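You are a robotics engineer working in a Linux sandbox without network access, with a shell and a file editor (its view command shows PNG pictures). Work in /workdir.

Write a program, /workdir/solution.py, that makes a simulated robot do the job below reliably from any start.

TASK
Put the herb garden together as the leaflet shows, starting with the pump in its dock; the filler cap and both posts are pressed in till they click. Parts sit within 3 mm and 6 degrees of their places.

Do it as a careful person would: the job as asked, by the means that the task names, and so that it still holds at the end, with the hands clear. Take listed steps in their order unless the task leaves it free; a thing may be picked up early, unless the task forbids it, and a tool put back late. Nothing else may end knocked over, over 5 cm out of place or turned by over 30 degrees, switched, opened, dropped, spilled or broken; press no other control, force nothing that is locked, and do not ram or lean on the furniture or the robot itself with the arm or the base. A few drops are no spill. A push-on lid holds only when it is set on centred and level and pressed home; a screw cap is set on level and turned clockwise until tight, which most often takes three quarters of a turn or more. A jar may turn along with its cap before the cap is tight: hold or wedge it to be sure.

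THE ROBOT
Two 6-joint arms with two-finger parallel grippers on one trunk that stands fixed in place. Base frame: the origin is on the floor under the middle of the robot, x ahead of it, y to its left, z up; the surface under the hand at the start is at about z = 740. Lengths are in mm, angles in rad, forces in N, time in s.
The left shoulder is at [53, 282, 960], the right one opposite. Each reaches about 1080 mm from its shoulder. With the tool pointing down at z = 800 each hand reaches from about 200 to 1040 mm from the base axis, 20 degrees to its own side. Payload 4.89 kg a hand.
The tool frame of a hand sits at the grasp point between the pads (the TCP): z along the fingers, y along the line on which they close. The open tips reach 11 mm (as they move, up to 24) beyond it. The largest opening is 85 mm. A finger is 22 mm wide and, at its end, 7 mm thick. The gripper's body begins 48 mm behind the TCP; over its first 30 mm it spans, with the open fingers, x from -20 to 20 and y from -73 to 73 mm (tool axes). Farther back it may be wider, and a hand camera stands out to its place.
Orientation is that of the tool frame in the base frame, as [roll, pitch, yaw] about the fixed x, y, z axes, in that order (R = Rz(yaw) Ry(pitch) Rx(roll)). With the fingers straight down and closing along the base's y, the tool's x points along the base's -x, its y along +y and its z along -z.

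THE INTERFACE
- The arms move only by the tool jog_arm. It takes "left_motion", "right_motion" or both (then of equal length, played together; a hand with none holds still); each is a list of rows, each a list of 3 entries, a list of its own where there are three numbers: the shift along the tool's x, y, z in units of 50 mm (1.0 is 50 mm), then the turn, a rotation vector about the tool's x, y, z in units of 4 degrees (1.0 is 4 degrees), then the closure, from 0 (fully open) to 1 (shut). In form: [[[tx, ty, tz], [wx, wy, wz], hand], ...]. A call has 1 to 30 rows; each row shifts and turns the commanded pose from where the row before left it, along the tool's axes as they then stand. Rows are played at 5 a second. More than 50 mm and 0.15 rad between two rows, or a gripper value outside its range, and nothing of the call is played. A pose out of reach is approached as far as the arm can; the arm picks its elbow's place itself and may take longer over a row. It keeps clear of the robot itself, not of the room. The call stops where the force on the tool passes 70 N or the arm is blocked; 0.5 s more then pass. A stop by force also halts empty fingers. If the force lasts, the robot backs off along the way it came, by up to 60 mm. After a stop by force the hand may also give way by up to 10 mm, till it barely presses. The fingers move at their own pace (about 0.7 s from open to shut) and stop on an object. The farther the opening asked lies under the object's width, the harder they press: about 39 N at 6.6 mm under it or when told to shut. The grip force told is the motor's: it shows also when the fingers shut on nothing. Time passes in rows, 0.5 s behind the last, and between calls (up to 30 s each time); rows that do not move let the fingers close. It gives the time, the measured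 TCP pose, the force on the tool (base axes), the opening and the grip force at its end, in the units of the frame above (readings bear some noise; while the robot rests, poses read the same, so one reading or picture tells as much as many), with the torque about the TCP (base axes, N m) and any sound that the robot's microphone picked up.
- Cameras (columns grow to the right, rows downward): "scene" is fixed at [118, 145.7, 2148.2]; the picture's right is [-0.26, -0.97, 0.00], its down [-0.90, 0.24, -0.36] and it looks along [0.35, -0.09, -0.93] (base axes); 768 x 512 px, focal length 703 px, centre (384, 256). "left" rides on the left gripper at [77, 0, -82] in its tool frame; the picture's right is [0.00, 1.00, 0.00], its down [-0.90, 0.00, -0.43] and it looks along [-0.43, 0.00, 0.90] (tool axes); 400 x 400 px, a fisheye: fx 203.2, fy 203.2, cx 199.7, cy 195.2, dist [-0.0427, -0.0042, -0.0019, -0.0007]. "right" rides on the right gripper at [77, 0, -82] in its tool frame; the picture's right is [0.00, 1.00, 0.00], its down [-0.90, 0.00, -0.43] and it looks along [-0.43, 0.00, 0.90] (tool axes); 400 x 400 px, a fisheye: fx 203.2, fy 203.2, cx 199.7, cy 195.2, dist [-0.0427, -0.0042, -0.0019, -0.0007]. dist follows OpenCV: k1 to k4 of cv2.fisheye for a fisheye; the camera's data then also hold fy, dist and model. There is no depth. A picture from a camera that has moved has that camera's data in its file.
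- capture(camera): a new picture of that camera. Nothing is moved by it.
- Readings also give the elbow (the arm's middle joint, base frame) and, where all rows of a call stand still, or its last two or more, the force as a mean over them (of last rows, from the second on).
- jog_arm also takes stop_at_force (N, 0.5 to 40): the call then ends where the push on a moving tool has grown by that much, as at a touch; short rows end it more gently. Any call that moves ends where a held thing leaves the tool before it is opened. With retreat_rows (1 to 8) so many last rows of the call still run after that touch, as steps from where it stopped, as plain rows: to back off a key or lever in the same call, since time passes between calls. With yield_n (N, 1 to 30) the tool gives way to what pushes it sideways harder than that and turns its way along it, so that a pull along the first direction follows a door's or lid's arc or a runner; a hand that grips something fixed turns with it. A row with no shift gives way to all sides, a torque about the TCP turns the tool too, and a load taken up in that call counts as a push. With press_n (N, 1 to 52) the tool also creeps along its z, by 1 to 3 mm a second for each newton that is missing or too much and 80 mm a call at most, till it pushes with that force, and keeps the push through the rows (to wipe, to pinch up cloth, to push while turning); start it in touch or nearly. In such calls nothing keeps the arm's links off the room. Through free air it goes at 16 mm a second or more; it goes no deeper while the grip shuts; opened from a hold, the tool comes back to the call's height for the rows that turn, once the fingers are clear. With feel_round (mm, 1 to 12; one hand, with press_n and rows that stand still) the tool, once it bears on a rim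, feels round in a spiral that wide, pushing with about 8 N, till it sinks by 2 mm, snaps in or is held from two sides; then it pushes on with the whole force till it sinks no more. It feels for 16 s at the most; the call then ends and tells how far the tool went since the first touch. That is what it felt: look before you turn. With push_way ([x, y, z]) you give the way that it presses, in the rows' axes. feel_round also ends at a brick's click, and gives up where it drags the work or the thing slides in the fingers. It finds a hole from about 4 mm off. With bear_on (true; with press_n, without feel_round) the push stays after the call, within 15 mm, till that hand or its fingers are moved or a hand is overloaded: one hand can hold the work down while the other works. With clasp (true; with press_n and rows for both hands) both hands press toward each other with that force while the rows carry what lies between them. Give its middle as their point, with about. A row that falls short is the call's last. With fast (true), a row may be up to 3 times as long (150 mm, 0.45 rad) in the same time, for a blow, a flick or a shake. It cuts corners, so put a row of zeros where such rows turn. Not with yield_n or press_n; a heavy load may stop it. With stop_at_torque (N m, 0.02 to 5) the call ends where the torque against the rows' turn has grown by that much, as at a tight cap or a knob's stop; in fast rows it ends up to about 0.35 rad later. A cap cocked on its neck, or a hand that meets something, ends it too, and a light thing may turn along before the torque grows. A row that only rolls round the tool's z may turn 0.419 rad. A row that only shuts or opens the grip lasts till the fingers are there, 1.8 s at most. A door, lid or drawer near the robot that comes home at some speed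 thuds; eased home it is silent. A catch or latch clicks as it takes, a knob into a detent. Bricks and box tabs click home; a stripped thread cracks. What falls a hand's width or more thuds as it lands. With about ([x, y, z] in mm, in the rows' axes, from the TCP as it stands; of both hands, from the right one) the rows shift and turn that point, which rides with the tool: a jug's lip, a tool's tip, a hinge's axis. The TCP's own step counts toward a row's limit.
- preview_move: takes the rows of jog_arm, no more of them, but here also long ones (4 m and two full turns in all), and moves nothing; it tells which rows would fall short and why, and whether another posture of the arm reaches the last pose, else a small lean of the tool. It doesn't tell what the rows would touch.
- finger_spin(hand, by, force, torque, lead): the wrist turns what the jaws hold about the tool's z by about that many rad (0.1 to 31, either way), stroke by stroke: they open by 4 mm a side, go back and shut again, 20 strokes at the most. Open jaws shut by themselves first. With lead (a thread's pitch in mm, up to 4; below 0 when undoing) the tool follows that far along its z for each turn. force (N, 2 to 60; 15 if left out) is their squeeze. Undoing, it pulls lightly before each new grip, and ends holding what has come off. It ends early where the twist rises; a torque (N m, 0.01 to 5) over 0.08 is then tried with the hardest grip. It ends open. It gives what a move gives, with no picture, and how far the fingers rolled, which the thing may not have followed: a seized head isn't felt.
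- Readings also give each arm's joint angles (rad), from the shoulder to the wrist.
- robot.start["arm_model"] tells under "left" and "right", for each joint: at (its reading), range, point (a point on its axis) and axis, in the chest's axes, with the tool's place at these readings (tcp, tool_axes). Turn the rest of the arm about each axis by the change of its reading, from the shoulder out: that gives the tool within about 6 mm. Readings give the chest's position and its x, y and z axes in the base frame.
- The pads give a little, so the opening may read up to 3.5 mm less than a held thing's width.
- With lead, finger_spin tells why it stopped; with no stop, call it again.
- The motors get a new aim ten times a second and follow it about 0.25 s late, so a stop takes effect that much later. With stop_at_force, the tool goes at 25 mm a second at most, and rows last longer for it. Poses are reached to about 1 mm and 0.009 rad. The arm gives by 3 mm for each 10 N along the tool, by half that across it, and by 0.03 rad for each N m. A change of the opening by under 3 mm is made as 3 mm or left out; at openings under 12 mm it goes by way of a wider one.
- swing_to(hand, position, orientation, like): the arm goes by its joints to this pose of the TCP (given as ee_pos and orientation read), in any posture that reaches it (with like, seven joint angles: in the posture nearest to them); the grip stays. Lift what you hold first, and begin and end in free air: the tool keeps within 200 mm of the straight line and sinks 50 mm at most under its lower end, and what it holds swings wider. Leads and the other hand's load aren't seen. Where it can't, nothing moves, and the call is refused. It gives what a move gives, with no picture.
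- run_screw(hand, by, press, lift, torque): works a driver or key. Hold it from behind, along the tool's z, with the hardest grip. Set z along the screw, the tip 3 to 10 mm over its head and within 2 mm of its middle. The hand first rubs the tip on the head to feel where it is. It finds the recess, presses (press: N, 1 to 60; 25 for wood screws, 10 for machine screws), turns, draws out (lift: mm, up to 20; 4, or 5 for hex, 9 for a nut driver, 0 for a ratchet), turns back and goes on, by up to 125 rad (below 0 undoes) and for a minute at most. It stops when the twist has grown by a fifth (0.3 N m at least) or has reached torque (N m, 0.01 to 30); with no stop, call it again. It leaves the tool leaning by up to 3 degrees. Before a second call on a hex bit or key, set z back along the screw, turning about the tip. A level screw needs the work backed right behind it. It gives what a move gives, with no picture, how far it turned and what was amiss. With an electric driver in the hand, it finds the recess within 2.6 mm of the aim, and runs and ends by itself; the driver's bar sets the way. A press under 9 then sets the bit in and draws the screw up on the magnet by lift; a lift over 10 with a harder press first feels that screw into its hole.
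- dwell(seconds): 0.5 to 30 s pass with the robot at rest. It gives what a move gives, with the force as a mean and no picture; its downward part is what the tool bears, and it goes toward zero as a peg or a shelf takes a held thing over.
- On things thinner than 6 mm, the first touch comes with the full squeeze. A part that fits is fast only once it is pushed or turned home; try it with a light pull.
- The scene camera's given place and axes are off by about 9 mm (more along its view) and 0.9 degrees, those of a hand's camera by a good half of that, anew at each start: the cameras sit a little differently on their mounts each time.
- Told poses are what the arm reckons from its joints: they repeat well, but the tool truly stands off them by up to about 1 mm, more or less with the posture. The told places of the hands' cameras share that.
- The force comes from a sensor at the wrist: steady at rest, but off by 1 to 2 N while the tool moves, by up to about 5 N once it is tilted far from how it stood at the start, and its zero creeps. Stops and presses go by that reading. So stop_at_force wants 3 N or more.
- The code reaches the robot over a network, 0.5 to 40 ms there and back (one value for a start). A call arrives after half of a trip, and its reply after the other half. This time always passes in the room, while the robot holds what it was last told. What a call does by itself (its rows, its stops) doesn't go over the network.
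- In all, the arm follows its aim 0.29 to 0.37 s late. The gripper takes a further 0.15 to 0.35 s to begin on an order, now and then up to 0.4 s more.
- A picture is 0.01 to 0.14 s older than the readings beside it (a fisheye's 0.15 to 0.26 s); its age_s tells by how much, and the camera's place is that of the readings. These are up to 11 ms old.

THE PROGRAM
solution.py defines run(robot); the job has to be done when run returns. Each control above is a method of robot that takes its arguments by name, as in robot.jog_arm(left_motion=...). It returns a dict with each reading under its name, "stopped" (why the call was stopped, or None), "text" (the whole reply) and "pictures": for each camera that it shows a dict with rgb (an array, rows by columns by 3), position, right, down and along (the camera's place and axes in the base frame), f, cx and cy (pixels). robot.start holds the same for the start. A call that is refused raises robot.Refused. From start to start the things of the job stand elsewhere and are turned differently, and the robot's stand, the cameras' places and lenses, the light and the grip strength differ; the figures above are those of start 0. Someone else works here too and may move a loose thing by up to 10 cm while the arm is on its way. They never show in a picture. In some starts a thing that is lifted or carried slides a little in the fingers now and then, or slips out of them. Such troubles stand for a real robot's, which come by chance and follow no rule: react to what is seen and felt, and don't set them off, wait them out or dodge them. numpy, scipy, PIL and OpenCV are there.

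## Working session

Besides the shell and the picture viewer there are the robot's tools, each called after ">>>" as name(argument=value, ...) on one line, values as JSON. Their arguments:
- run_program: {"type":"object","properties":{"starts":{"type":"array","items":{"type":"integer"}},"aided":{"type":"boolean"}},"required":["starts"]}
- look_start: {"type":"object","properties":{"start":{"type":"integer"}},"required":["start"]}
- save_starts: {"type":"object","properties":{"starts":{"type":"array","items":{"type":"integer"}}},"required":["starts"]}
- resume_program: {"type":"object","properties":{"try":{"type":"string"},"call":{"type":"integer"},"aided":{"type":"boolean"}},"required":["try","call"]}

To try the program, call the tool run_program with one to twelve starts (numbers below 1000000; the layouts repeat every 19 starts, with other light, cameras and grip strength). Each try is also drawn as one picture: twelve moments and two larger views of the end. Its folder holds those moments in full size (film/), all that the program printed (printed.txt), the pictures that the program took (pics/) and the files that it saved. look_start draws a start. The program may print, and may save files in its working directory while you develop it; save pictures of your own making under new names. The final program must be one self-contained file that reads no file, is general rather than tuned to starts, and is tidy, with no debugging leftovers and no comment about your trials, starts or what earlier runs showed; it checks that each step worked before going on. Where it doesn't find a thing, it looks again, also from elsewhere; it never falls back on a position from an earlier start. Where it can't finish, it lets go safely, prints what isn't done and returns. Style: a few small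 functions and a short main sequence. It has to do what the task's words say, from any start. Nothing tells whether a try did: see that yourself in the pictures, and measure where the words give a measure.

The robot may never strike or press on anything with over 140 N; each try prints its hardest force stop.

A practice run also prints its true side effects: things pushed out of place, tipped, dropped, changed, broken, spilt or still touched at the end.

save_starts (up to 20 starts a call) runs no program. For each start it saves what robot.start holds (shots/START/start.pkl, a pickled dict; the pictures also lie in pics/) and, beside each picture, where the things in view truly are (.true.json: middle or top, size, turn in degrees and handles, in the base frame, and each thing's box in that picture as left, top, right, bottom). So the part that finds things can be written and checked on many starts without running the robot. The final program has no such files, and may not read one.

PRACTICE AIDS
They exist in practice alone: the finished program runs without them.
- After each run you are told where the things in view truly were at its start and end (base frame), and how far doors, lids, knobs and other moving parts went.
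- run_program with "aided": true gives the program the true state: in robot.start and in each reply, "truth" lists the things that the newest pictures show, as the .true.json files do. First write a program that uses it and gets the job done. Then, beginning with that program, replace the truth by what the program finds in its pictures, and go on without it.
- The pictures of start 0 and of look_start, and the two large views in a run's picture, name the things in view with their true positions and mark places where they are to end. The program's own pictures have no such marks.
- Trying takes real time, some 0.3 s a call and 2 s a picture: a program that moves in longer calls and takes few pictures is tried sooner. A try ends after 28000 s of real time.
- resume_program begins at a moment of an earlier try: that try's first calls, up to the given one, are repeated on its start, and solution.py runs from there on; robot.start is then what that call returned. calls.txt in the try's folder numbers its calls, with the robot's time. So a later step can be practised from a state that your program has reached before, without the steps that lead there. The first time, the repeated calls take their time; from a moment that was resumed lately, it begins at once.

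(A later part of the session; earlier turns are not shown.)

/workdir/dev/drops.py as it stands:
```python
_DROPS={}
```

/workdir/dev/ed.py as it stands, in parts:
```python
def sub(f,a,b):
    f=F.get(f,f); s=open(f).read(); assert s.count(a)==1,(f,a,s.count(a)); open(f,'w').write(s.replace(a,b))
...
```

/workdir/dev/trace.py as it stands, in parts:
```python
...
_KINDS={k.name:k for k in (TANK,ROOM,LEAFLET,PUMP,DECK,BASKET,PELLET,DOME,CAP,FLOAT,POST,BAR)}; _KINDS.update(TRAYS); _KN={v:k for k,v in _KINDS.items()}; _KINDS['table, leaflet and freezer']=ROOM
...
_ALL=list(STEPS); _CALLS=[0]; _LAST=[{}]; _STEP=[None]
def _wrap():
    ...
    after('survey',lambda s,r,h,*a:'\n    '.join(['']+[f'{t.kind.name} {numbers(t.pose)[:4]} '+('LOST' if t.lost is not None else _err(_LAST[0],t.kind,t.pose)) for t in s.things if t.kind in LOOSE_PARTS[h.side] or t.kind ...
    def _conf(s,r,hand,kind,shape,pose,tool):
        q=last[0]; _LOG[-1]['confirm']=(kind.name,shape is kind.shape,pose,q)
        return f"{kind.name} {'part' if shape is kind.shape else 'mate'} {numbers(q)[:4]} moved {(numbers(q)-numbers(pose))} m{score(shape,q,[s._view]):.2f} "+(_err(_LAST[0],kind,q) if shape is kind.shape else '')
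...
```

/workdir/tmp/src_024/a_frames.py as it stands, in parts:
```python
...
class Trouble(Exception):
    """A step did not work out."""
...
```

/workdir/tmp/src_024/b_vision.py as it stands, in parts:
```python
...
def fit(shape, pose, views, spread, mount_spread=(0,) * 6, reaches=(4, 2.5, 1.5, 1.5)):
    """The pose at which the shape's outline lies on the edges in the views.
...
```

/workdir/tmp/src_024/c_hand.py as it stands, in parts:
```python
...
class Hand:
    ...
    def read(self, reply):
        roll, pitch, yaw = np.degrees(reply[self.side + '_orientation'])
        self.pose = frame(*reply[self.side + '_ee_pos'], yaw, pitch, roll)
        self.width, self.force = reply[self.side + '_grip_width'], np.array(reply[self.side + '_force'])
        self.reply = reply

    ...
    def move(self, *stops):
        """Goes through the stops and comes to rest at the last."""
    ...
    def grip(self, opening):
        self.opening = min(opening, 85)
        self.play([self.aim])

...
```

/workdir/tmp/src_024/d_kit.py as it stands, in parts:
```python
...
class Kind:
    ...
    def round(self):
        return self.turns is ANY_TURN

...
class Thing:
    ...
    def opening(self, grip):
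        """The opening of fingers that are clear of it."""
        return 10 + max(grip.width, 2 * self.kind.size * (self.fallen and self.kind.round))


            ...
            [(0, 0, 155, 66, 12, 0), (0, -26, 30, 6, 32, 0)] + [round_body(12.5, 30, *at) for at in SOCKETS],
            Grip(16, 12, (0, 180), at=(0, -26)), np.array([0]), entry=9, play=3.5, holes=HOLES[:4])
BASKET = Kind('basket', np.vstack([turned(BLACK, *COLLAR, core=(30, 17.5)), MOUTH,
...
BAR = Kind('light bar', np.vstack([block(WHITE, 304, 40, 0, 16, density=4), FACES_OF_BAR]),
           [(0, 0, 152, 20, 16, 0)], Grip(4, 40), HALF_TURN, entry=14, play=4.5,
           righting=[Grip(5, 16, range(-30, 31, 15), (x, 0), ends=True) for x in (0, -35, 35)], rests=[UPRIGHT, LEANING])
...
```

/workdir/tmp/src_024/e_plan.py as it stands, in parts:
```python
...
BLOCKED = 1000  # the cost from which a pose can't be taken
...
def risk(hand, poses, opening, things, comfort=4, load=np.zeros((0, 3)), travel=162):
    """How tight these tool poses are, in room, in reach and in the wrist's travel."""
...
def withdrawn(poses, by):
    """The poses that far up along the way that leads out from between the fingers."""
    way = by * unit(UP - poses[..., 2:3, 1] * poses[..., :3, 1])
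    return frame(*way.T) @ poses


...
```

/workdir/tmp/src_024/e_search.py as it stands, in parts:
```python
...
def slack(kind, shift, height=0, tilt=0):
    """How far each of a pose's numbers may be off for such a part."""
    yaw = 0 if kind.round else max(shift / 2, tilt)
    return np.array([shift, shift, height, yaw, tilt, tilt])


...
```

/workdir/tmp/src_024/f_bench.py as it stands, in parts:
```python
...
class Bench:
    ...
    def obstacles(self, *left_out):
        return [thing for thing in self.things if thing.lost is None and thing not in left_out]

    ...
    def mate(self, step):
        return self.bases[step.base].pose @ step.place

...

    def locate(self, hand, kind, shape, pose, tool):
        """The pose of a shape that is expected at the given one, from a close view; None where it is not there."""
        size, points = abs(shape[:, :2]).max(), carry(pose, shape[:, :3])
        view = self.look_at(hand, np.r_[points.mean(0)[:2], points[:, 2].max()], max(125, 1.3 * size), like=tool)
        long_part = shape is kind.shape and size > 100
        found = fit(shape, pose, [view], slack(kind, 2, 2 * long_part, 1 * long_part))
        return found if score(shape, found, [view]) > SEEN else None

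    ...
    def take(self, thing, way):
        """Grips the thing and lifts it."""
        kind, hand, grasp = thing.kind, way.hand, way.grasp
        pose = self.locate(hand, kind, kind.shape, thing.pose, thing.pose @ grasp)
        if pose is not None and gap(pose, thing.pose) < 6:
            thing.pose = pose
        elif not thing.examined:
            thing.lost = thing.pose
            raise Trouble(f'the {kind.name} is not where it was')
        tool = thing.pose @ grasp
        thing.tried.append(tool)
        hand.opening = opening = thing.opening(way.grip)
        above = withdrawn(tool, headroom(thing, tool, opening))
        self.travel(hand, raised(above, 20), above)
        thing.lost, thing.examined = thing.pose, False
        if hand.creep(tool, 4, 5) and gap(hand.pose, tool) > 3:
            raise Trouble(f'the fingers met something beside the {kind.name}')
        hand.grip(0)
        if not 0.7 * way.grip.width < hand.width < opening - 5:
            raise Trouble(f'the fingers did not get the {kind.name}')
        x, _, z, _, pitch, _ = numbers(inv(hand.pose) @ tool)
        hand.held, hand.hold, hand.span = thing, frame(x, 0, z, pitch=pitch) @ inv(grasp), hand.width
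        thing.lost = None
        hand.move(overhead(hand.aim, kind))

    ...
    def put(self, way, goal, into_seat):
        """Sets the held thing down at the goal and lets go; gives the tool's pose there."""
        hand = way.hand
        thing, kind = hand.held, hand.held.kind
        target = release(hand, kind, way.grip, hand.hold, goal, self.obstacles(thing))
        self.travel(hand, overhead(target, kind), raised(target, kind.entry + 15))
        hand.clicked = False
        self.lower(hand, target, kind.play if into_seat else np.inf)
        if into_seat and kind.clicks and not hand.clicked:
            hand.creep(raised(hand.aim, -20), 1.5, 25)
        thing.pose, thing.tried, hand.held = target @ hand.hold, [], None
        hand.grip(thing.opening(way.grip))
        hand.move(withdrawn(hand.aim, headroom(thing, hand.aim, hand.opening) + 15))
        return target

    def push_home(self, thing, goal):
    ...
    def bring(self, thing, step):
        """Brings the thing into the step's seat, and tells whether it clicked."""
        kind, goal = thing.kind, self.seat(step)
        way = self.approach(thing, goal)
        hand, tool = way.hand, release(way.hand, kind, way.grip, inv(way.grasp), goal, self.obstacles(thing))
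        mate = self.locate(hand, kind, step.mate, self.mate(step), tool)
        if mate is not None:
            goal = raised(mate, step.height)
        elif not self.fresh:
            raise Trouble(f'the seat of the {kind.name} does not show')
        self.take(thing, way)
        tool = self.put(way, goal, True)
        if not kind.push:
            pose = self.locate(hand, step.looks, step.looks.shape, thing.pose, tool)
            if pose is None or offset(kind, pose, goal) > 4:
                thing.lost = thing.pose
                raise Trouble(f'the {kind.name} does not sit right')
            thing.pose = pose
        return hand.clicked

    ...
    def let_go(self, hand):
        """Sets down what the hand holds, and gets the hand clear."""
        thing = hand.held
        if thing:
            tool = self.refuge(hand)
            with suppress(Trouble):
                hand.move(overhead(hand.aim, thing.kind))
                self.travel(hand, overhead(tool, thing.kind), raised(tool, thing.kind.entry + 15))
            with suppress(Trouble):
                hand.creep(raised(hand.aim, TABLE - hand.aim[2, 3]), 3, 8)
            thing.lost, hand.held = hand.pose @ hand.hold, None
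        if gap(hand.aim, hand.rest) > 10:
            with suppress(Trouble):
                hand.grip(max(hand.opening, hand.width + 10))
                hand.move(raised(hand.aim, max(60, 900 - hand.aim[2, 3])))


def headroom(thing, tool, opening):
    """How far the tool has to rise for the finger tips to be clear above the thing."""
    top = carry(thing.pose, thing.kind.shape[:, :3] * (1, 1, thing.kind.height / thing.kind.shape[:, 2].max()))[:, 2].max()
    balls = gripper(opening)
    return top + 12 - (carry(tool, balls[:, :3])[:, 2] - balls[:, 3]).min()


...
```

```bash
cd /workdir && cat dev/ed.py && cat dev/mkdrops.py && cat dev/mk.sh && python - <<'EOF'
exec(open('dev/ed.py').read())
sub('b',"""        thing.pose, thing.tried, hand.held = target @ hand.hold, [], None
        hand.grip(thing.opening(way.grip))
        hand.move(withdrawn(hand.aim, headroom(thing, hand.aim, hand.opening) + 15))
        return target
""","""        placed = Thing(kind, target @ hand.hold)
        hand.held, thing.lost = None, placed.pose
        hand.grip(placed.opening(way.grip))
        hand.move(withdrawn(hand.aim, headroom(placed, hand.aim, hand.opening) + 15))
        hand.grip(0)
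        if hand.width > 7:
            hand.held, hand.span, thing.lost = thing, hand.width, None
            raise Trouble(f'the {kind.name} stayed in the fingers')
        thing.pose, thing.lost, thing.tried = placed.pose, None, []
        return target
""")
sub('b',"""            thing.lost, hand.held = hand.pose @ hand.hold, None
        if gap""","""            thing.lost, hand.held = hand.pose @ hand.hold, None
            hand.opening = 85 * (risk(hand, hand.pose[None], 85, self.obstacles())[0] < BLOCKED)
        if gap""")
sub('b',"""    def locate(self, hand, kind, shape, pose, tool):
        \"\"\"The pose of a shape that is expected at the given one, from a close view; None where it is not there.\"\"\"
""","""    def locate(self, hand, shape, pose, spread, tool):
        \"\"\"The pose of a shape that is expected at the given one, from a close view; None where it is not there.\"\"\"
""")
sub('b',"""        long_part = shape is kind.shape and size > 100
        found = fit(shape, pose, [view], slack(kind, 2, 2 * long_part, 1 * long_part))
""","""        found = fit(shape, pose, [view], spread)
""")
sub('b',"self.locate(hand, kind, kind.shape, thing.pose, thing.pose @ grasp)","self.locate(hand, kind.shape, thing.pose, slack(kind, 2), thing.pose @ grasp)")
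sub('b',"self.locate(hand, kind, step.mate, self.mate(step), tool)","self.locate(hand, step.mate, self.mate(step), slack(kind, 2), tool)")
sub('b',"""            pose = self.locate(hand, step.looks, step.looks.shape, thing.pose, tool)
""","""            spread = slack(kind, 2, 2, 1) if kind.size > 100 else slack(kind, 2)
            pose = self.locate(hand, step.looks.shape, thing.pose, spread, tool)
""")
sub('k',"entry=14, play=4.5","entry=14, play=8")
sub('k',"entry=9, play=3.5","entry=9, play=4")
sub('t',"""    def _conf(s,r,hand,kind,shape,pose,tool):
""","""    def _conf(s,r,hand,shape,pose,spread,tool):
        kind=next((k for k in [*_KINDS.values(),*(x.looks for x in _ALL)] if k.shape is shape and k.grip),None) or _ALL[_STEP[0]].kind
""")
EOF
grep -h "LOCATE deck part\|LOCATE light bar part" runs/02[14]_start*/trace.txt | cut -c1-150 | awk 'NR%2==1' | head -40
```

```text
def sub(f,a,b):
    f=F.get(f,f); s=open(f).read(); assert s.count(a)==1,(f,a,s.count(a)); open(f,'w').write(s.replace(a,b))
def between(f,a,b,new):
    f=F.get(f,f); s=open(f).read(); i=s.index(a); j=s.index(b,i) if b else len(s); open(f,'w').write(s[:i]+new+s[j:])
F=dict(a='src/a_frames.py',v='src/b_vision.py',h='src/c_hand.py',k='src/d_kit.py',p='src/e_plan.py',s='src/e_search.py',b='src/f_bench.py',t='dev/trace.py')
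import sys,random
# mkdrops.py STEPxN,STEPxN.. start... : random practice drops; the try ends after the last step named
D={}
for s in map(int,sys.argv[2:]):
    r=random.Random(s); D[s]={int(a.split('x')[0]):[round(r.uniform(.1,1.15) ,2) for _ in range(int(a.split('x')[1]))] for a in sys.argv[1].split(',')}
    D[s]={k:[min(x,1) for x in v] for k,v in D[s].items()}
open('/workdir/dev/drops.py','w').write(f'_DROPS={D}\n'); print(D)
#!/bin/bash
# dev/mk.sh final | dev/mk.sh [steps to go on after a resumed one] ; practice drops come from dev/drops.py
cd /workdir; python - "$@" <<'Q'
import glob,sys
s='\n'.join(open(f).read() for f in sorted(glob.glob('src/*.py')))
if 'final' not in sys.argv: s=s.replace('] < 8:','] < 8+4*(_START in _DROPS):')
if 'final' not in sys.argv: s+=open('dev/trace.py').read()+f'_MORE={(sys.argv[1:] or [0])[0]}\n'+open('dev/drops.py').read()
open('solution.py','w').write(s); compile(s,'s','exec'); print(len(s.split('\n')),'lines')
Q
LOCATE deck part [852.5 197.2 743.8   1.1] moved [ 0.9  0.2 -0.2 -0.  -0.3 -0.2] m0.96 true-est [-1.4  0.8  0.2] tilt 0 yaw -0.1
LOCATE light bar part [848.2 316.2 745.2   1. ] moved [-0.9  0.2  1.2 -0.  -0.2 -0.6] m0.99 true-est [-0.1  0.7 -1.2] tilt 0 yaw -0.0
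LOCATE light bar part [916.3 -63.2 962.7 -89.6] moved [-0.3  0.6 -1.3  0.2 -0.3 -0.4] m0.97 true-est [-0.3  0.2  0.3] tilt 0 yaw -0.4
LOCATE deck part [895.7 -62.6 801.  -90.2] moved [ 0.5  0.2  1.  -0.  -0.2  0.1] m0.95 true-est [-0.7  0.5 -0.9] tilt 0 yaw 0.2
LOCATE light bar part [745.3 -66.9 739.8 -90.4] moved [-0.2 -2.7 -0.2  0.1  0.5 -0.2] m0.98 true-est [-0.3  0.9  0.2] tilt 0 yaw -0.6
LOCATE deck part [869.2 252.  743.9   4.8] moved [ 1.4 -0.7 -0.1 -0.  -0.1 -0.3] m0.97 true-est [-1.1  1.9  0.1] tilt 0 yaw 0.2
LOCATE deck part [894.4 -13.3 800.4 -89.2] moved [ 0.3  0.8  0.4  0.2 -0.3  0.3] m0.93 true-est [-0.4  1.2 -0.4] tilt 0 yaw 0.2
LOCATE deck part [810.7 251.8 744.2  -0. ] moved [ 0.5 -0.3  0.2  0.   0.   0. ] m0.97 true-est [-0.8  0.2 -0.2] tilt 0 yaw 0.0
LOCATE light bar part [809.6 371.2 744.8  -0. ] moved [-0.6 -0.2  0.8  0.  -0.2 -0.1] m0.99 true-est [ 0.4 -0.2 -0.8] tilt 0 yaw 0.0
LOCATE deck part [694.8 328.  744.2  -3.3] moved [ 0.1  0.3  0.2 -0.   0.  -0.2] m0.96 true-est [ 0.2 -0.1 -0.2] tilt 0 yaw 0.3
LOCATE light bar part [700.4 446.5 744.9  -3.3] moved [-1.1 -0.   0.9 -0.   0.3  0. ] m0.99 true-est [ 1.6  0.5 -0.9] tilt 0 yaw 0.3
LOCATE deck part [696.6 221.9 743.9  -1.5] moved [-0.3 -0.1 -0.1 -0.  -0.  -0.2] m0.96 true-est [0.4 1.1 0.1] tilt 0 yaw -0.5
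LOCATE light bar part [699.4 340.6 745.2  -1.6] moved [-1.1 -0.4  1.2  0.   0.3 -0.6] m0.99 true-est [ 1.6  1.3 -1.2] tilt 0 yaw -0.4
LOCATE deck part [712.5 355.7 744.3   0.8] moved [-0.3  0.4  0.3 -0.   0.1  0. ] m0.97 true-est [ 0.4 -0.7 -0.3] tilt 0 yaw 0.2
LOCATE light bar part [709.5 474.5 745.    0.8] moved [-0.8  0.3  1.  -0.  -0.2 -0.1] m0.99 true-est [ 0.5 -0.5 -1. ] tilt 0 yaw 0.2
LOCATE deck part [762.5 255.5 744.3   1.6] moved [ 0.2  0.2  0.3  0.  -0.1  0. ] m0.95 true-est [-0.5 -0.5 -0.3] tilt 0 yaw 0.4
LOCATE light bar part [757.2 374.7 745.7   1.6] moved [-1.4 -0.1  1.7  0.1 -0.5 -0.2] m0.99 true-est [ 1.9 -0.8 -1.7] tilt 0 yaw 0.4
LOCATE deck part [867.6 253.7 744.2   4.4] moved [-0.   0.3  0.2 -0.1  0.2 -0.5] m0.94 -
LOCATE deck part [895.1 -13.8 800.2 -90.4] moved [ 0.5 -0.4  0.2 -0.1 -0.2  0.4] m0.89 -
LOCATE light bar part [748.2 -14.6 738.6 -89.3] moved [ 0.1  0.2 -1.4  0.3 -0.   0. ] m1.00 -
LOCATE deck part [765.8 159.4 743.5   8.6] moved [ 0.1 -0.2 -0.5 -0.  -0.3 -0. ] m0.97 -
LOCATE light bar part [746.2 277.8 745.7   8.9] moved [-1.7  0.7  1.7  0.3  0.3 -0.5] m0.99 -
LOCATE deck part [810.  251.4 744.3   0.3] moved [ 0.1 -0.4  0.3 -0.1 -0.3  0.2] m0.89 -
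LOCATE light bar part [805.1 370.1 753.    0.3] moved [-5.1 -0.7  9.   0.   0.4 -1.3] m1.00 -
LOCATE light bar part [869.5 -14.4 963.3 -89.7] moved [ 0.7 -0.1 -0.7 -0.  -0.4 -0. ] m1.00 -
LOCATE deck part [795.5 -63.6 799.6 -90.2] moved [ 0.4 -0.2 -0.4 -0.  -0.3 -0.1] m0.95 -
LOCATE deck part [845.9 -14.1 799.9 -89.8] moved [ 1.4  0.1 -0.1  0.  -0.6 -0.3] m0.96 -
LOCATE light bar part [867.9 -14.9 962.5 -90.1] moved [-0.2 -0.2 -1.5 -0.2 -0.5 -0.4] m1.00 -
LOCATE deck part [694.9 327.8 744.2  -3.5] moved [ 0.  -0.1 -0.2 -0.   0.1 -0.3] m0.97 -
LOCATE light bar part [699.8 448.2 746.8  -3.5] moved [-2.4  0.5  2.8 -0.1  0.2 -0.5] m1.00 -
LOCATE light bar part [767.6  36.2 962.  -90.4] moved [ 0.4  0.4 -2.  -0.1  0.2 -0.1] m1.00 -
LOCATE deck part [ 846.3 -112.1  800.1  -89.9] moved [ 0.5  0.4  0.1  0.1 -0.1  0.2] m0.94 -
LOCATE light bar part [794.3 256.  742.9  -0.5] moved [ 0.1 -0.  -0.7 -0.1  0.2 -0.3] m0.99 -
LOCATE light bar part [ 694.4 -114.6  742.    90.2] moved [-1.2 -1.6  2.   0.3 -0.1 -0.2] m1.00 -
LOCATE deck part [697.3 222.6 743.6  -1.7] moved [ 0.   0.1 -0.4 -0.1 -0.3  0. ] m0.97 -
LOCATE light bar part [699.8 341.  745.5  -1.6] moved [-1.  -0.4  1.5  0.   0.5 -0.6] m0.99 -
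```

```bash
cd /workdir && dev/mk.sh && sed -n 1,60p dev/off.py && cat dev/z7.py
```

```text
1586 lines
import glob,pickle,time,sys,os
WB=True
sys.path.insert(0,'/workdir/dev')
for f in sorted(glob.glob('/workdir/src/[a-f]_*.py')): exec(compile(open(f).read(),f,'exec'))
from view import save,grid,up
np.set_printoptions(precision=2,suppress=True,linewidth=200)
class H: gains=np.ones(3)
def load(f):
    L=pickle.load(open(f,'rb')); hands={}
    for l in L:
        h=hands.setdefault(l['side'],H())
        if not hasattr(h,'mount'): h.mount=h.first=l['mount']
        h.pose,h.width=l['pose'],l['width']; l['view']=View(h,l['pic'])
    T={}
    for l in L:
        for t in l['truth'] or []: T[(t['name'],tuple(t['centre']))]=t
    return L,hands,list(T.values())
V=lambda L,*n,side=None:[l['view'] for l in L if l['name'] in n and side in (None,l['side'])]
def draw(view,items,k=2,mask=False):
    im=view.lens['rgb'].copy()
    if mask: im[np.isnan(view.tints[0])]+=np.array([60,0,0],np.uint8)
    im=up(im,k).copy()
    for shape,pose in items:
        _,P,_,_=view.outline(shape,pose[None])
        for u in view.pixels(carry(inv(view.camera())@pose,P)): cv2.circle(im,tuple(np.round(((u+.5)*k-.5)*16).astype(int).tolist()),10,(255,0,255),-1,shift=4)
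    return im[::-1,::-1]
def crop(view,c,half=40,n=200,items=(),tint=None):
    cam=view.camera(); d=unit(np.array(c)-cam[:3,3]); r=unit(np.cross(d,UP)+1e-6); dn=np.cross(d,r)
    a=(np.arange(n)-n/2+.5)*2*half/n
    P=np.array(c)+a[None,:,None]*r+a[:,None,None]*dn
    m=view.pixels(carry(inv(cam),P)).astype(np.float32)
    src=view.lens['rgb'] if tint is None else np.repeat(np.clip(np.nan_to_num(view.tints[tint[0]]*tint[1]+tint[2]),0,255).astype(np.uint8)[...,None],3,2)
    im=cv2.remap(src,m[...,0],m[...,1],cv2.INTER_CUBIC)
    D=norm(np.array(c)-cam[:3,3])
    for shape,pose in items:
        Q=carry(pose,view.outline(shape,pose[None])[1])-cam[:3,3]; Q=Q*(D/(Q@d))[:,None]
        for u in np.c_[Q@r,Q@dn]*n/2/half+n/2-.5: cv2.circle(im,tuple(np.round(u*16).astype(int).tolist()),8,(255,0,255),-1,shift=4)
    return im
def loadcal(f):
    cal=pickle.load(open('/workdir/dev/cal.pkl','rb')); L,hands,T=load(f)
    for s,h in hands.items(): h.mount=cal[f,s]
    for l in L: h=hands[l['side']]; h.pose,h.width=l['pose'],l['width']; l['view']=View(h,l['pic'])
    return L,hands,T
def dims(build,x0,cases,reaches=(3,2,1.5,1.5),posefree=(0,1,3)):
    """fit shape dimensions over cases [(pose,views)]; build(x) must keep the point count"""
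    x=np.array(x0,float); poses=[c[0] for c in cases]
    for reach in reaches:
        sh=build(x); J=[]
        for i in range(len(x)):
            y=x.copy(); y[i]+=1e-3; J.append((build(y)[:,:3]-sh[:,:3])/1e-3)
        J=np.stack(J,-1); rows=[]; rhs=[]; n=len(x); m=len(posefree)
        for ci,(_,vs) in enumerate(cases):
            for v in vs:
                P,F,A=trace(sh,poses[ci],v,reach)
                if not len(P): continue
                k=np.argmin(norm(P[:,None]-sh[None,:,:3],axis=2),1)
                r=lambda Q,p=poses[ci]:((v.pixels(carry(inv(v.camera())@p,Q))-F)*A).sum(1)
                r0=r(P); M=np.zeros((len(P),n+m*len(cases)+1)); M[:,-1]=1
                for i in range(n): M[:,i]=(r(P+J[k,:,i]*.01)-r0)/.01
                for j,a in enumerate(posefree): M[:,n+ci*m+j]=(r(P,poses[ci]@frame(*np.eye(6)[a]*.01))-r0)/.01
# z7.py KIND RUNPREFIX.. : repeats the logged 'locate' fits of a part and compares with the truth
exec(open('/workdir/dev/off.py').read())
name=sys.argv[1]; kind=KINDS[name]
if os.path.exists('/tmp/variant.py'): exec(open('/tmp/variant.py').read())
runs=[d for d in sorted(os.listdir('/workdir/runs')) if d[:3] in sys.argv[2:]]
R={'loose':[],'seated':[]}
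for d in runs:
    for l in runlog(d):
        if 'confirm' not in l: continue
        n,part,p0,p=l['confirm']
        if n!=name or not part or p0[2,2]<.99: continue
        t=truth_of(l,name,p)
        if not t or t['tilt']>2: continue
        v=l['view']; q=fit(kind.shape,p0,[v],slack(kind,2)); e=lambda q:[*(q[:2,3]-t['centre'][:2]),(numbers(q)[3]-t['yaw']+90)%180-90]
        R['loose' if 'take' in l['name'] else 'seated'].append([score(kind.shape,q,[v]),*e(q),*e(p)])
for k,x in R.items():
    x=np.array(x); print(k,len(x),'score',np.percentile(x[:,0],[0,10,50]),'new',x[:,1:4].mean(0),x[:,1:4].std(0),'old',x[:,4:].mean(0),x[:,4:].std(0))
```

```bash
cd /workdir && rm -f /tmp/variant.py; export OMP_NUM_THREADS=1; python dev/z7.py "light bar" 018 021 023 & python dev/z7.py deck 018 021 023; wait
```

```text
Traceback (most recent call last):
  File "/workdir/dev/z7.py", line 8, in <module>
    for l in runlog(d):
             ~~~~~~^^^
  File "<string>", line 74, in runlog
FileNotFoundError: [Errno 2] No such file or directory: '/workdir/runs/023_start401/log.pkl'
Traceback (most recent call last):
  File "/workdir/dev/z7.py", line 8, in <module>
    for l in runlog(d):
             ~~~~~~^^^
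  File "<string>", line 74, in runlog
FileNotFoundError: [Errno 2] No such file or directory: '/workdir/runs/023_start401/log.pkl'
```

```bash
cd /workdir && export OMP_NUM_THREADS=1; python dev/z7.py "light bar" 018 021 & python dev/z7.py deck 018 021; wait
```

```text
loose 19 score [0.98 0.99 1.  ] new [-0.15 -0.09  0.  ] [0.63 0.63 0.35] old [-0.82 -0.19  0.01] [0.7  0.66 0.35]
seated 14 score [0.92 0.96 0.99] new [0.16 0.26 0.05] [0.41 1.07 0.3 ] old [0.04 0.22 0.04] [0.39 0.69 0.3 ]
loose 17 score [0.95 0.95 0.96] new [ 0.31 -0.33 -0.07] [0.5  0.77 0.33] old [ 0.3  -0.34 -0.08] [0.5  0.77 0.33]
seated 16 score [0.81 0.85 0.92] new [ 0.23 -0.28  0.01] [0.39 0.52 0.26] old [ 0.22 -0.23  0.01] [0.39 0.52 0.26]
```

```bash
cd /workdir && python - <<'EOF'
import random
r=random.Random(11); D={}
for i,s in enumerate((608,610,611,613,614,615,616,618)):
    steps=[r.choice((2,3)),r.choice((4,5)),r.choice((6,7,8,9)),r.choice((10,11)),r.choice((12,13)),r.choice((16,17)),(14,15,18,0)[i%4]]
    D[s]={k:[round(min(1,r.uniform(.35,1.05)),2)] for k in sorted(steps)}
    D[s].setdefault(18,[])
open('dev/drops.py','w').write(f'_DROPS={D}\n'); print(D)
EOF
dev/mk.sh; rm -rf tmp/src_026; cp -r src tmp/src_026
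```

```text
{608: {3: [0.79], 5: [0.91], 9: [0.42], 10: [0.56], 12: [0.41], 14: [0.92], 17: [0.84], 18: []}, 610: {2: [0.39], 5: [0.48], 9: [0.52], 10: [0.37], 12: [0.67], 15: [0.66], 16: [0.94], 18: []}, 611: {2: [0.81], 5: [0.63], 9: [0.74], 10: [1], 12: [0.41], 17: [0.53], 18: [0.88]}, 613: {0: [0.94], 3: [0.62], 4: [1], 6: [0.94], 10: [0.35], 13: [0.5], 16: [0.99], 18: []}, 614: {3: [0.89], 5: [0.54], 9: [0.41], 11: [0.58], 12: [1], 14: [0.88], 16: [0.43], 18: []}, 615: {2: [0.47], 4: [0.74], 6: [0.66], 10: [0.48], 13: [0.86], 15: [0.44], 17: [0.8], 18: []}, 616: {2: [0.96], 5: [1], 9: [0.76], 10: [1], 12: [0.36], 17: [0.48], 18: [1]}, 618: {0: [0.36], 2: [0.78], 4: [0.93], 7: [0.62], 10: [0.4], 13: [0.5], 17: [0.8], 18: []}}
1586 lines
```

>>> run_program(starts=[608,610,611,613,614,615,616,618], aided=true)

```text
start 608: the program ran to its end; ended at 1771 s after 642 calls; force stops 0; side effects: none; picture: runs/026_start608/film.png
truly, at the start (base frame, mm): water pump middle [564.0, 415.0, 769.0], turned 3.0 degrees; grow deck middle [702.0, 249.0, 760.0], turned 3.0 degrees; grow basket middle [571.0, -220.0, 768.0], turned 114.0 degrees; peat pellet middle [597.0, -336.0, 771.0], turned -92.0 degrees; sprout dome middle [594.0, -424.0, 761.0], turned -92.0 degrees; grow basket middle [680.0, -250.0, 768.0], turned -92.0 degrees; peat pellet middle [677.0, -338.0, 771.0], turned -92.0 degrees; sprout dome middle [674.0, -426.0, 761.0], turned -92.0 degrees; grow basket middle [753.0, -270.0, 768.0], turned 92.0 degrees; peat pellet middle [727.0, -351.0, 771.0], turned 152.0 degrees; sprout dome middle [754.0, -429.0, 761.0], turned -92.0 degrees; grow basket middle [818.0, -232.0, 768.0], turned -51.0 degrees; peat pellet middle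 [841.0, -372.0, 771.0], turned -104.0 degrees; sprout dome middle [837.0, -448.0, 761.0], turned -111.0 degrees; float stick middle [704.0, 421.0, 784.0], turned -87.0 degrees; light bar middle [697.0, 368.0, 752.0], turned 3.0 degrees
truly, at the end (base frame, mm): grow deck middle [745.0, -13.0, 816.0], turned -90.0 degrees; grow basket middle [768.0, 70.0, 801.0], turned 145.0 degrees; peat pellet middle [768.0, 70.0, 807.0], turned -21.0 degrees; sprout dome middle [768.0, 70.0, 833.0], turned -70.0 degrees; grow basket middle [767.0, 15.0, 801.0], turned -65.0 degrees; peat pellet middle [768.0, 15.0, 807.0], turned 9.0 degrees; sprout dome middle [767.0, 16.0, 833.0], turned 43.0 degrees; grow basket middle [767.0, -42.0, 801.0], turned 141.0 degrees; peat pellet middle [767.0, -42.0, 807.0], turned -108.0 degrees; sprout dome middle [766.0, -42.0, 833.0], turned -161.0 degrees; grow basket middle [767.0, -98.0, 801.0], turned 5.0 degrees; peat pellet middle [766.0, -98.0, 807.0], turned -77.0 degrees; sprout dome middle [767.0, -98.0, 833.0], turned 31.0 degrees; float stick middle [710.0, 87.0, 808.0], turned -97.0 degrees; light bar middle [768.0, -14.0, 971.0], turned -90.0 degrees; filler cap middle [709.0, -113.0, 819.0], turned -146.0 degrees

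start 610: the program ran to its end; ended at 2738 s after 918 calls; force stops 0; side effects: none; picture: runs/026_start610/film.png
truly, at the start (base frame, mm): water pump middle [717.0, 366.0, 769.0], turned 1.0 degrees; grow deck middle [851.0, 198.0, 760.0], turned 1.0 degrees; grow basket middle [724.0, -273.0, 768.0], turned 58.0 degrees; peat pellet middle [790.0, -377.0, 771.0], turned -108.0 degrees; sprout dome middle [740.0, -445.0, 761.0], turned 127.0 degrees; grow basket middle [835.0, -290.0, 768.0], turned -90.0 degrees; peat pellet middle [911.0, -335.0, 771.0], turned -104.0 degrees; sprout dome middle [843.0, -491.0, 761.0], turned 156.0 degrees; grow basket middle [920.0, -261.0, 768.0], turned 106.0 degrees; peat pellet middle [881.0, -406.0, 771.0], turned 139.0 degrees; sprout dome middle [914.0, -466.0, 761.0], turned -90.0 degrees; grow basket middle [995.0, -290.0, 768.0], turned -90.0 degrees; peat pellet middle [970.0, -392.0, 771.0], turned -96.0 degrees; sprout dome middle [994.0, -466.0, 761.0], turned -90.0 degrees; float stick middle [857.0, 370.0, 784.0], turned -89.0 degrees; light bar middle [848.0, 317.0, 752.0], turned 1.0 degrees
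truly, at the end (base frame, mm): grow deck middle [895.0, -63.0, 816.0], turned -90.0 degrees; grow basket middle [917.0, -36.0, 801.0], turned 110.0 degrees; peat pellet middle [919.0, 22.0, 807.0], turned -50.0 degrees; sprout dome middle [918.0, 22.0, 833.0], turned 124.0 degrees; grow basket middle [918.0, 22.0, 801.0], turned -41.0 degrees; peat pellet middle [917.0, -92.0, 807.0], turned -65.0 degrees; sprout dome middle [918.0, -35.0, 833.0], turned -101.0 degrees; grow basket middle [917.0, -92.0, 801.0], turned 75.0 degrees; peat pellet middle [917.0, -37.0, 807.0], turned -170.0 degrees; sprout dome middle [917.0, -92.0, 833.0], turned -41.0 degrees; grow basket middle [917.0, -147.0, 801.0], turned -25.0 degrees; peat pellet middle [915.0, -148.0, 807.0], turned 165.0 degrees; sprout dome middle [916.0, -146.0, 833.0], turned 3.0 degrees; float stick middle [860.0, 37.0, 808.0], turned -102.0 degrees; light bar middle [917.0, -64.0, 971.0], turned -90.0 degrees; filler cap middle [859.0, -163.0, 819.0], turned -78.0 degrees

start 611: the program ran to its end; ended at 3988 s after 1250 calls; force stops 0; side effects: none; picture: runs/026_start611/film.png
truly, at the start (base frame, mm): water pump middle [555.0, 526.0, 769.0], turned -1.0 degrees; grow deck middle [683.0, 352.0, 760.0], turned -1.0 degrees; grow basket middle [591.0, -200.0, 768.0], turned -108.0 degrees; peat pellet middle [556.0, -273.0, 771.0], turned -159.0 degrees; sprout dome middle [625.0, -269.0, 761.0], turned -164.0 degrees; grow basket middle [661.0, -191.0, 768.0], turned 130.0 degrees; peat pellet middle [690.0, -258.0, 771.0], turned -70.0 degrees; sprout dome middle [665.0, -339.0, 761.0], turned -87.0 degrees; grow basket middle [801.0, -191.0, 768.0], turned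 -1.0 degrees; peat pellet middle [740.0, -273.0, 771.0], turned -176.0 degrees; sprout dome middle [756.0, -360.0, 761.0], turned -68.0 degrees; grow basket middle [812.0, -121.0, 768.0], turned 94.0 degrees; peat pellet middle [819.0, -242.0, 771.0], turned -87.0 degrees; sprout dome middle [825.0, -330.0, 761.0], turned -87.0 degrees; float stick middle [722.0, 516.0, 784.0], turned -89.0 degrees; light bar middle [685.0, 471.0, 752.0], turned -1.0 degrees
truly, at the end (base frame, mm): grow deck middle [745.0, 86.0, 816.0], turned -90.0 degrees; grow basket middle [768.0, 171.0, 801.0], turned -147.0 degrees; peat pellet middle [767.0, 170.0, 807.0], turned -111.0 degrees; sprout dome middle [769.0, 171.0, 833.0], turned 168.0 degrees; grow basket middle [768.0, 113.0, 801.0], turned 180.0 degrees; peat pellet middle [767.0, 114.0, 807.0], turned 1.0 degrees; sprout dome middle [769.0, 114.0, 833.0], turned 37.0 degrees; grow basket middle [768.0, 59.0, 801.0], turned 97.0 degrees; sprout dome middle [769.0, 59.0, 833.0], turned 175.0 degrees; grow basket middle [767.0, 2.0, 801.0], turned -100.0 degrees; peat pellet middle [767.0, 2.0, 807.0], turned 52.0 degrees; sprout dome middle [768.0, 2.0, 833.0], turned 62.0 degrees; float stick middle [709.0, 186.0, 811.0], turned -104.0 degrees; light bar middle [736.0, 148.0, 843.0], turned -84.0 degrees; filler cap middle [709.0, -13.0, 819.0], turned -171.0 degrees; light post middle [767.0, -48.0, 897.0], turned -140.0 degrees

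start 613: the program ran to its end; ended at 3563 s after 1172 calls; force stops 0; side effects: none; picture: runs/026_start613/film.png
truly, at the start (base frame, mm): water pump middle [709.0, 373.0, 769.0], turned 5.0 degrees; grow deck middle [854.0, 213.0, 760.0], turned 5.0 degrees; grow basket middle [725.0, -356.0, 768.0], turned -26.0 degrees; peat pellet middle [754.0, -432.0, 771.0], turned -81.0 degrees; sprout dome middle [741.0, -499.0, 761.0], turned -84.0 degrees; grow basket middle [814.0, -293.0, 768.0], turned -62.0 degrees; peat pellet middle [811.0, -403.0, 771.0], turned -84.0 degrees; sprout dome middle [820.0, -491.0, 761.0], turned -84.0 degrees; grow basket middle [881.0, -307.0, 768.0], turned -84.0 degrees; peat pellet middle [856.0, -369.0, 771.0], turned -93.0 degrees; sprout dome middle [888.0, -476.0, 761.0], turned -119.0 degrees; grow basket middle [960.0, -298.0, 768.0], turned -84.0 degrees; peat pellet middle [939.0, -359.0, 771.0], turned -43.0 degrees; sprout dome middle [971.0, -453.0, 761.0], turned -149.0 degrees; float stick middle [875.0, 387.0, 784.0], turned -151.0 degrees; light bar middle [844.0, 332.0, 752.0], turned 5.0 degrees
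truly, at the end (base frame, mm): grow deck middle [894.0, -63.0, 816.0], turned -90.0 degrees; grow basket middle [917.0, 22.0, 801.0], turned 24.0 degrees; peat pellet middle [919.0, 22.0, 807.0], turned 111.0 degrees; sprout dome middle [773.0, -413.0, 761.0], turned 137.0 degrees; grow basket middle [917.0, -35.0, 801.0], turned -61.0 degrees; peat pellet middle [918.0, -36.0, 807.0], turned -51.0 degrees; sprout dome middle [917.0, -35.0, 833.0], turned -42.0 degrees; grow basket middle [917.0, -91.0, 801.0], turned -65.0 degrees; peat pellet middle [918.0, -92.0, 807.0], turned -35.0 degrees; sprout dome middle [917.0, -91.0, 833.0], turned -23.0 degrees; grow basket middle [917.0, -147.0, 801.0], turned -64.0 degrees; peat pellet middle [916.0, -149.0, 807.0], turned 7.0 degrees; sprout dome middle [917.0, -147.0, 833.0], turned -97.0 degrees; float stick middle [858.0, 37.0, 808.0], turned 176.0 degrees; light bar middle [917.0, -63.0, 971.0], turned -90.0 degrees; filler cap middle [858.0, -163.0, 819.0], turned -75.0 degrees

start 614: the program ran to its end; ended at 2546 s after 825 calls; force stops 0; side effects: none; picture: runs/026_start614/film.png
truly, at the start (base frame, mm): water pump middle [724.0, 414.0, 769.0], turned 5.0 degrees; grow deck middle [868.0, 253.0, 760.0], turned 5.0 degrees; grow basket middle [738.0, -264.0, 768.0], turned 132.0 degrees; peat pellet middle [711.0, -334.0, 771.0], turned 153.0 degrees; sprout dome middle [726.0, -449.0, 761.0], turned 143.0 degrees; grow basket middle [813.0, -270.0, 768.0], turned -86.0 degrees; peat pellet middle [820.0, -357.0, 771.0], turned -86.0 degrees; sprout dome middle [827.0, -445.0, 761.0], turned -86.0 degrees; grow basket middle [893.0, -263.0, 768.0], turned -86.0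 degrees; peat pellet middle [867.0, -332.0, 771.0], turned -64.0 degrees; sprout dome middle [907.0, -439.0, 761.0], turned -86.0 degrees; grow basket middle [972.0, -245.0, 768.0], turned -40.0 degrees; peat pellet middle [931.0, -382.0, 771.0], turned -118.0 degrees; sprout dome middle [987.0, -433.0, 761.0], turned -86.0 degrees; float stick middle [864.0, 425.0, 784.0], turned -85.0 degrees; light bar middle [858.0, 372.0, 752.0], turned 5.0 degrees
truly, at the end (base frame, mm): grow deck middle [896.0, -13.0, 816.0], turned -90.0 degrees; grow basket middle [918.0, 72.0, 801.0], turned 151.0 degrees; peat pellet middle [919.0, 71.0, 807.0], turned -166.0 degrees; sprout dome middle [917.0, 72.0, 833.0], turned -170.0 degrees; grow basket middle [918.0, -41.0, 801.0], turned -62.0 degrees; peat pellet middle [917.0, -42.0, 807.0], turned -52.0 degrees; sprout dome middle [917.0, -42.0, 833.0], turned 8.0 degrees; grow basket middle [898.0, -259.0, 768.0], turned -86.0 degrees; peat pellet middle [917.0, -96.0, 807.0], turned 104.0 degrees; sprout dome middle [918.0, -97.0, 833.0], turned 54.0 degrees; grow basket middle [918.0, -97.0, 801.0], turned -89.0 degrees; peat pellet middle [931.0, -382.0, 771.0], turned -118.0 degrees; sprout dome middle [987.0, -433.0, 761.0], turned -86.0 degrees; float stick middle [860.0, 86.0, 808.0], turned -110.0 degrees; light bar middle [917.0, -14.0, 971.0], turned -90.0 degrees; filler cap middle [860.0, -113.0, 819.0], turned -112.0 degrees

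start 615: the program ran to its end; ended at 2581 s after 885 calls; force stops 0; side effects: none; picture: runs/026_start615/film.png
truly, at the start (base frame, mm): water pump middle [612.0, 311.0, 769.0], turned 9.0 degrees; grow deck middle [766.0, 160.0, 760.0], turned 9.0 degrees; grow basket middle [608.0, -319.0, 768.0], turned 114.0 degrees; peat pellet middle [632.0, -390.0, 771.0], turned 40.0 degrees; sprout dome middle [640.0, -529.0, 761.0], turned -90.0 degrees; grow basket middle [714.0, -347.0, 768.0], turned -138.0 degrees; peat pellet middle [750.0, -440.0, 771.0], turned -159.0 degrees; sprout dome middle [720.0, -529.0, 761.0], turned -90.0 degrees; grow basket middle [800.0, -375.0, 768.0], turned -73.0 degrees; peat pellet middle [835.0, -476.0, 771.0], turned 107.0 degrees; sprout dome middle [800.0, -529.0, 761.0], turned -90.0 degrees; grow basket middle [895.0, -348.0, 768.0], turned -15.0 degrees; peat pellet middle [889.0, -471.0, 771.0], turned 27.0 degrees; sprout dome middle [880.0, -529.0, 761.0], turned -90.0 degrees; float stick middle [777.0, 329.0, 784.0], turned -77.0 degrees; light bar middle [748.0, 278.0, 752.0], turned 9.0 degrees
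truly, at the end (base frame, mm): grow deck middle [795.0, -113.0, 816.0], turned -90.0 degrees; grow basket middle [817.0, -30.0, 801.0], turned 25.0 degrees; peat pellet middle [818.0, -29.0, 807.0], turned 34.0 degrees; sprout dome middle [817.0, -31.0, 833.0], turned -84.0 degrees; grow basket middle [817.0, -84.0, 801.0], turned -68.0 degrees; peat pellet middle [817.0, -85.0, 807.0], turned -71.0 degrees; sprout dome middle [817.0, -84.0, 833.0], turned 4.0 degrees; grow basket middle [818.0, -141.0, 801.0], turned 28.0 degrees; peat pellet middle [818.0, -140.0, 807.0], turned 166.0 degrees; sprout dome middle [818.0, -140.0, 833.0], turned -85.0 degrees; grow basket middle [818.0, -198.0, 801.0], turned 46.0 degrees; peat pellet middle [819.0, -198.0, 807.0], turned 106.0 degrees; sprout dome middle [819.0, -197.0, 833.0], turned 82.0 degrees; float stick middle [759.0, -13.0, 808.0], turned -89.0 degrees; light bar middle [817.0, -114.0, 971.0], turned -90.0 degrees; filler cap middle [760.0, -213.0, 819.0], turned -51.0 degrees

start 616: the program ran to its end; ended at 2080 s after 688 calls; force stops 0; side effects: none; picture: runs/026_start616/film.png
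truly, at the start (base frame, mm): water pump middle [680.0, 424.0, 769.0], turned 0.0 degrees; grow deck middle [810.0, 252.0, 760.0], turned 0.0 degrees; grow basket middle [697.0, -234.0, 768.0], turned 114.0 degrees; peat pellet middle [625.0, -275.0, 767.0], turned -102.0 degrees; sprout dome middle [688.0, -402.0, 761.0], turned 99.0 degrees; grow basket middle [780.0, -220.0, 768.0], turned 165.0 degrees; peat pellet middle [784.0, -361.0, 771.0], turned -139.0 degrees; sprout dome middle [778.0, -448.0, 761.0], turned -6.0 degrees; grow basket middle [850.0, -253.0, 768.0], turned -90.0 degrees; peat pellet middle [885.0, -311.0, 771.0], turned 18.0 degrees; sprout dome middle [853.0, -414.0, 761.0], turned -18.0 degrees; grow basket middle [930.0, -253.0, 768.0], turned -90.0 degrees; peat pellet middle [939.0, -303.0, 771.0], turned 103.0 degrees; sprout dome middle [944.0, -417.0, 761.0], turned 116.0 degrees; float stick middle [820.0, 424.0, 784.0], turned -90.0 degrees; light bar middle [810.0, 371.0, 752.0], turned 0.0 degrees
truly, at the end (base frame, mm): grow deck middle [845.0, -14.0, 816.0], turned -90.0 degrees; grow basket middle [868.0, 69.0, 801.0], turned 144.0 degrees; peat pellet middle [866.0, 69.0, 807.0], turned -63.0 degrees; sprout dome middle [867.0, 68.0, 833.0], turned 175.0 degrees; grow basket middle [868.0, 15.0, 801.0], turned 175.0 degrees; peat pellet middle [868.0, 15.0, 807.0], turned -81.0 degrees; sprout dome middle [868.0, 15.0, 833.0], turned 124.0 degrees; grow basket middle [867.0, -42.0, 801.0], turned -30.0 degrees; peat pellet middle [867.0, -42.0, 807.0], turned 56.0 degrees; sprout dome middle [867.0, -42.0, 833.0], turned 161.0 degrees; grow basket middle [866.0, -98.0, 801.0], turned 15.0 degrees; peat pellet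 middle [864.0, -97.0, 807.0], turned -38.0 degrees; sprout dome middle [865.0, -98.0, 833.0], turned -132.0 degrees; float stick middle [810.0, 86.0, 808.0], turned -110.0 degrees; light bar middle [866.0, -14.0, 971.0], turned -90.0 degrees; filler cap middle [809.0, -114.0, 819.0], turned -170.0 degrees

start 618: the program ran to its end; ended at 2061 s after 703 calls; force stops 0; side effects: none; picture: runs/026_start618/film.png
truly, at the start (base frame, mm): water pump middle [672.0, 419.0, 769.0], turned 4.0 degrees; grow deck middle [815.0, 257.0, 760.0], turned 4.0 degrees; grow basket middle [727.0, -290.0, 768.0], turned 93.0 degrees; peat pellet middle [731.0, -343.0, 771.0], turned 63.0 degrees; sprout dome middle [688.0, -423.0, 761.0], turned 147.0 degrees; grow basket middle [794.0, -229.0, 768.0], turned -111.0 degrees; peat pellet middle [797.0, -322.0, 771.0], turned -122.0 degrees; sprout dome middle [789.0, -435.0, 761.0], turned -89.0 degrees; grow basket middle [866.0, -257.0, 768.0], turned -89.0 degrees; peat pellet middle [844.0, -464.0, 771.0], turned 102.0 degrees; sprout dome middle [874.0, -401.0, 761.0], turned 23.0 degrees; grow basket middle [946.0, -256.0, 768.0], turned -89.0 degrees; peat pellet middle [946.0, -312.0, 771.0], turned -94.0 degrees; sprout dome middle [949.0, -431.0, 761.0], turned -89.0 degrees; float stick middle [832.0, 448.0, 784.0], turned 47.0 degrees; light bar middle [806.0, 376.0, 752.0], turned 4.0 degrees
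truly, at the end (base frame, mm): grow deck middle [845.0, -14.0, 816.0], turned -90.0 degrees; grow basket middle [868.0, 70.0, 801.0], turned 165.0 degrees; peat pellet middle [868.0, 70.0, 807.0], turned 114.0 degrees; sprout dome middle [868.0, 70.0, 833.0], turned 144.0 degrees; grow basket middle [867.0, 14.0, 801.0], turned -92.0 degrees; peat pellet middle [867.0, 13.0, 807.0], turned -117.0 degrees; sprout dome middle [866.0, 15.0, 833.0], turned 17.0 degrees; grow basket middle [868.0, -41.0, 801.0], turned -46.0 degrees; peat pellet middle [867.0, -43.0, 807.0], turned -118.0 degrees; sprout dome middle [866.0, -42.0, 833.0], turned 133.0 degrees; grow basket middle [867.0, -98.0, 801.0], turned -80.0 degrees; peat pellet middle [867.0, -96.0, 807.0], turned -35.0 degrees; sprout dome middle [867.0, -98.0, 833.0], turned -2.0 degrees; float stick middle [809.0, 86.0, 808.0], turned 46.0 degrees; light bar middle [867.0, -13.0, 971.0], turned -90.0 degrees; filler cap middle [809.0, -114.0, 819.0], turned -176.0 degrees
```

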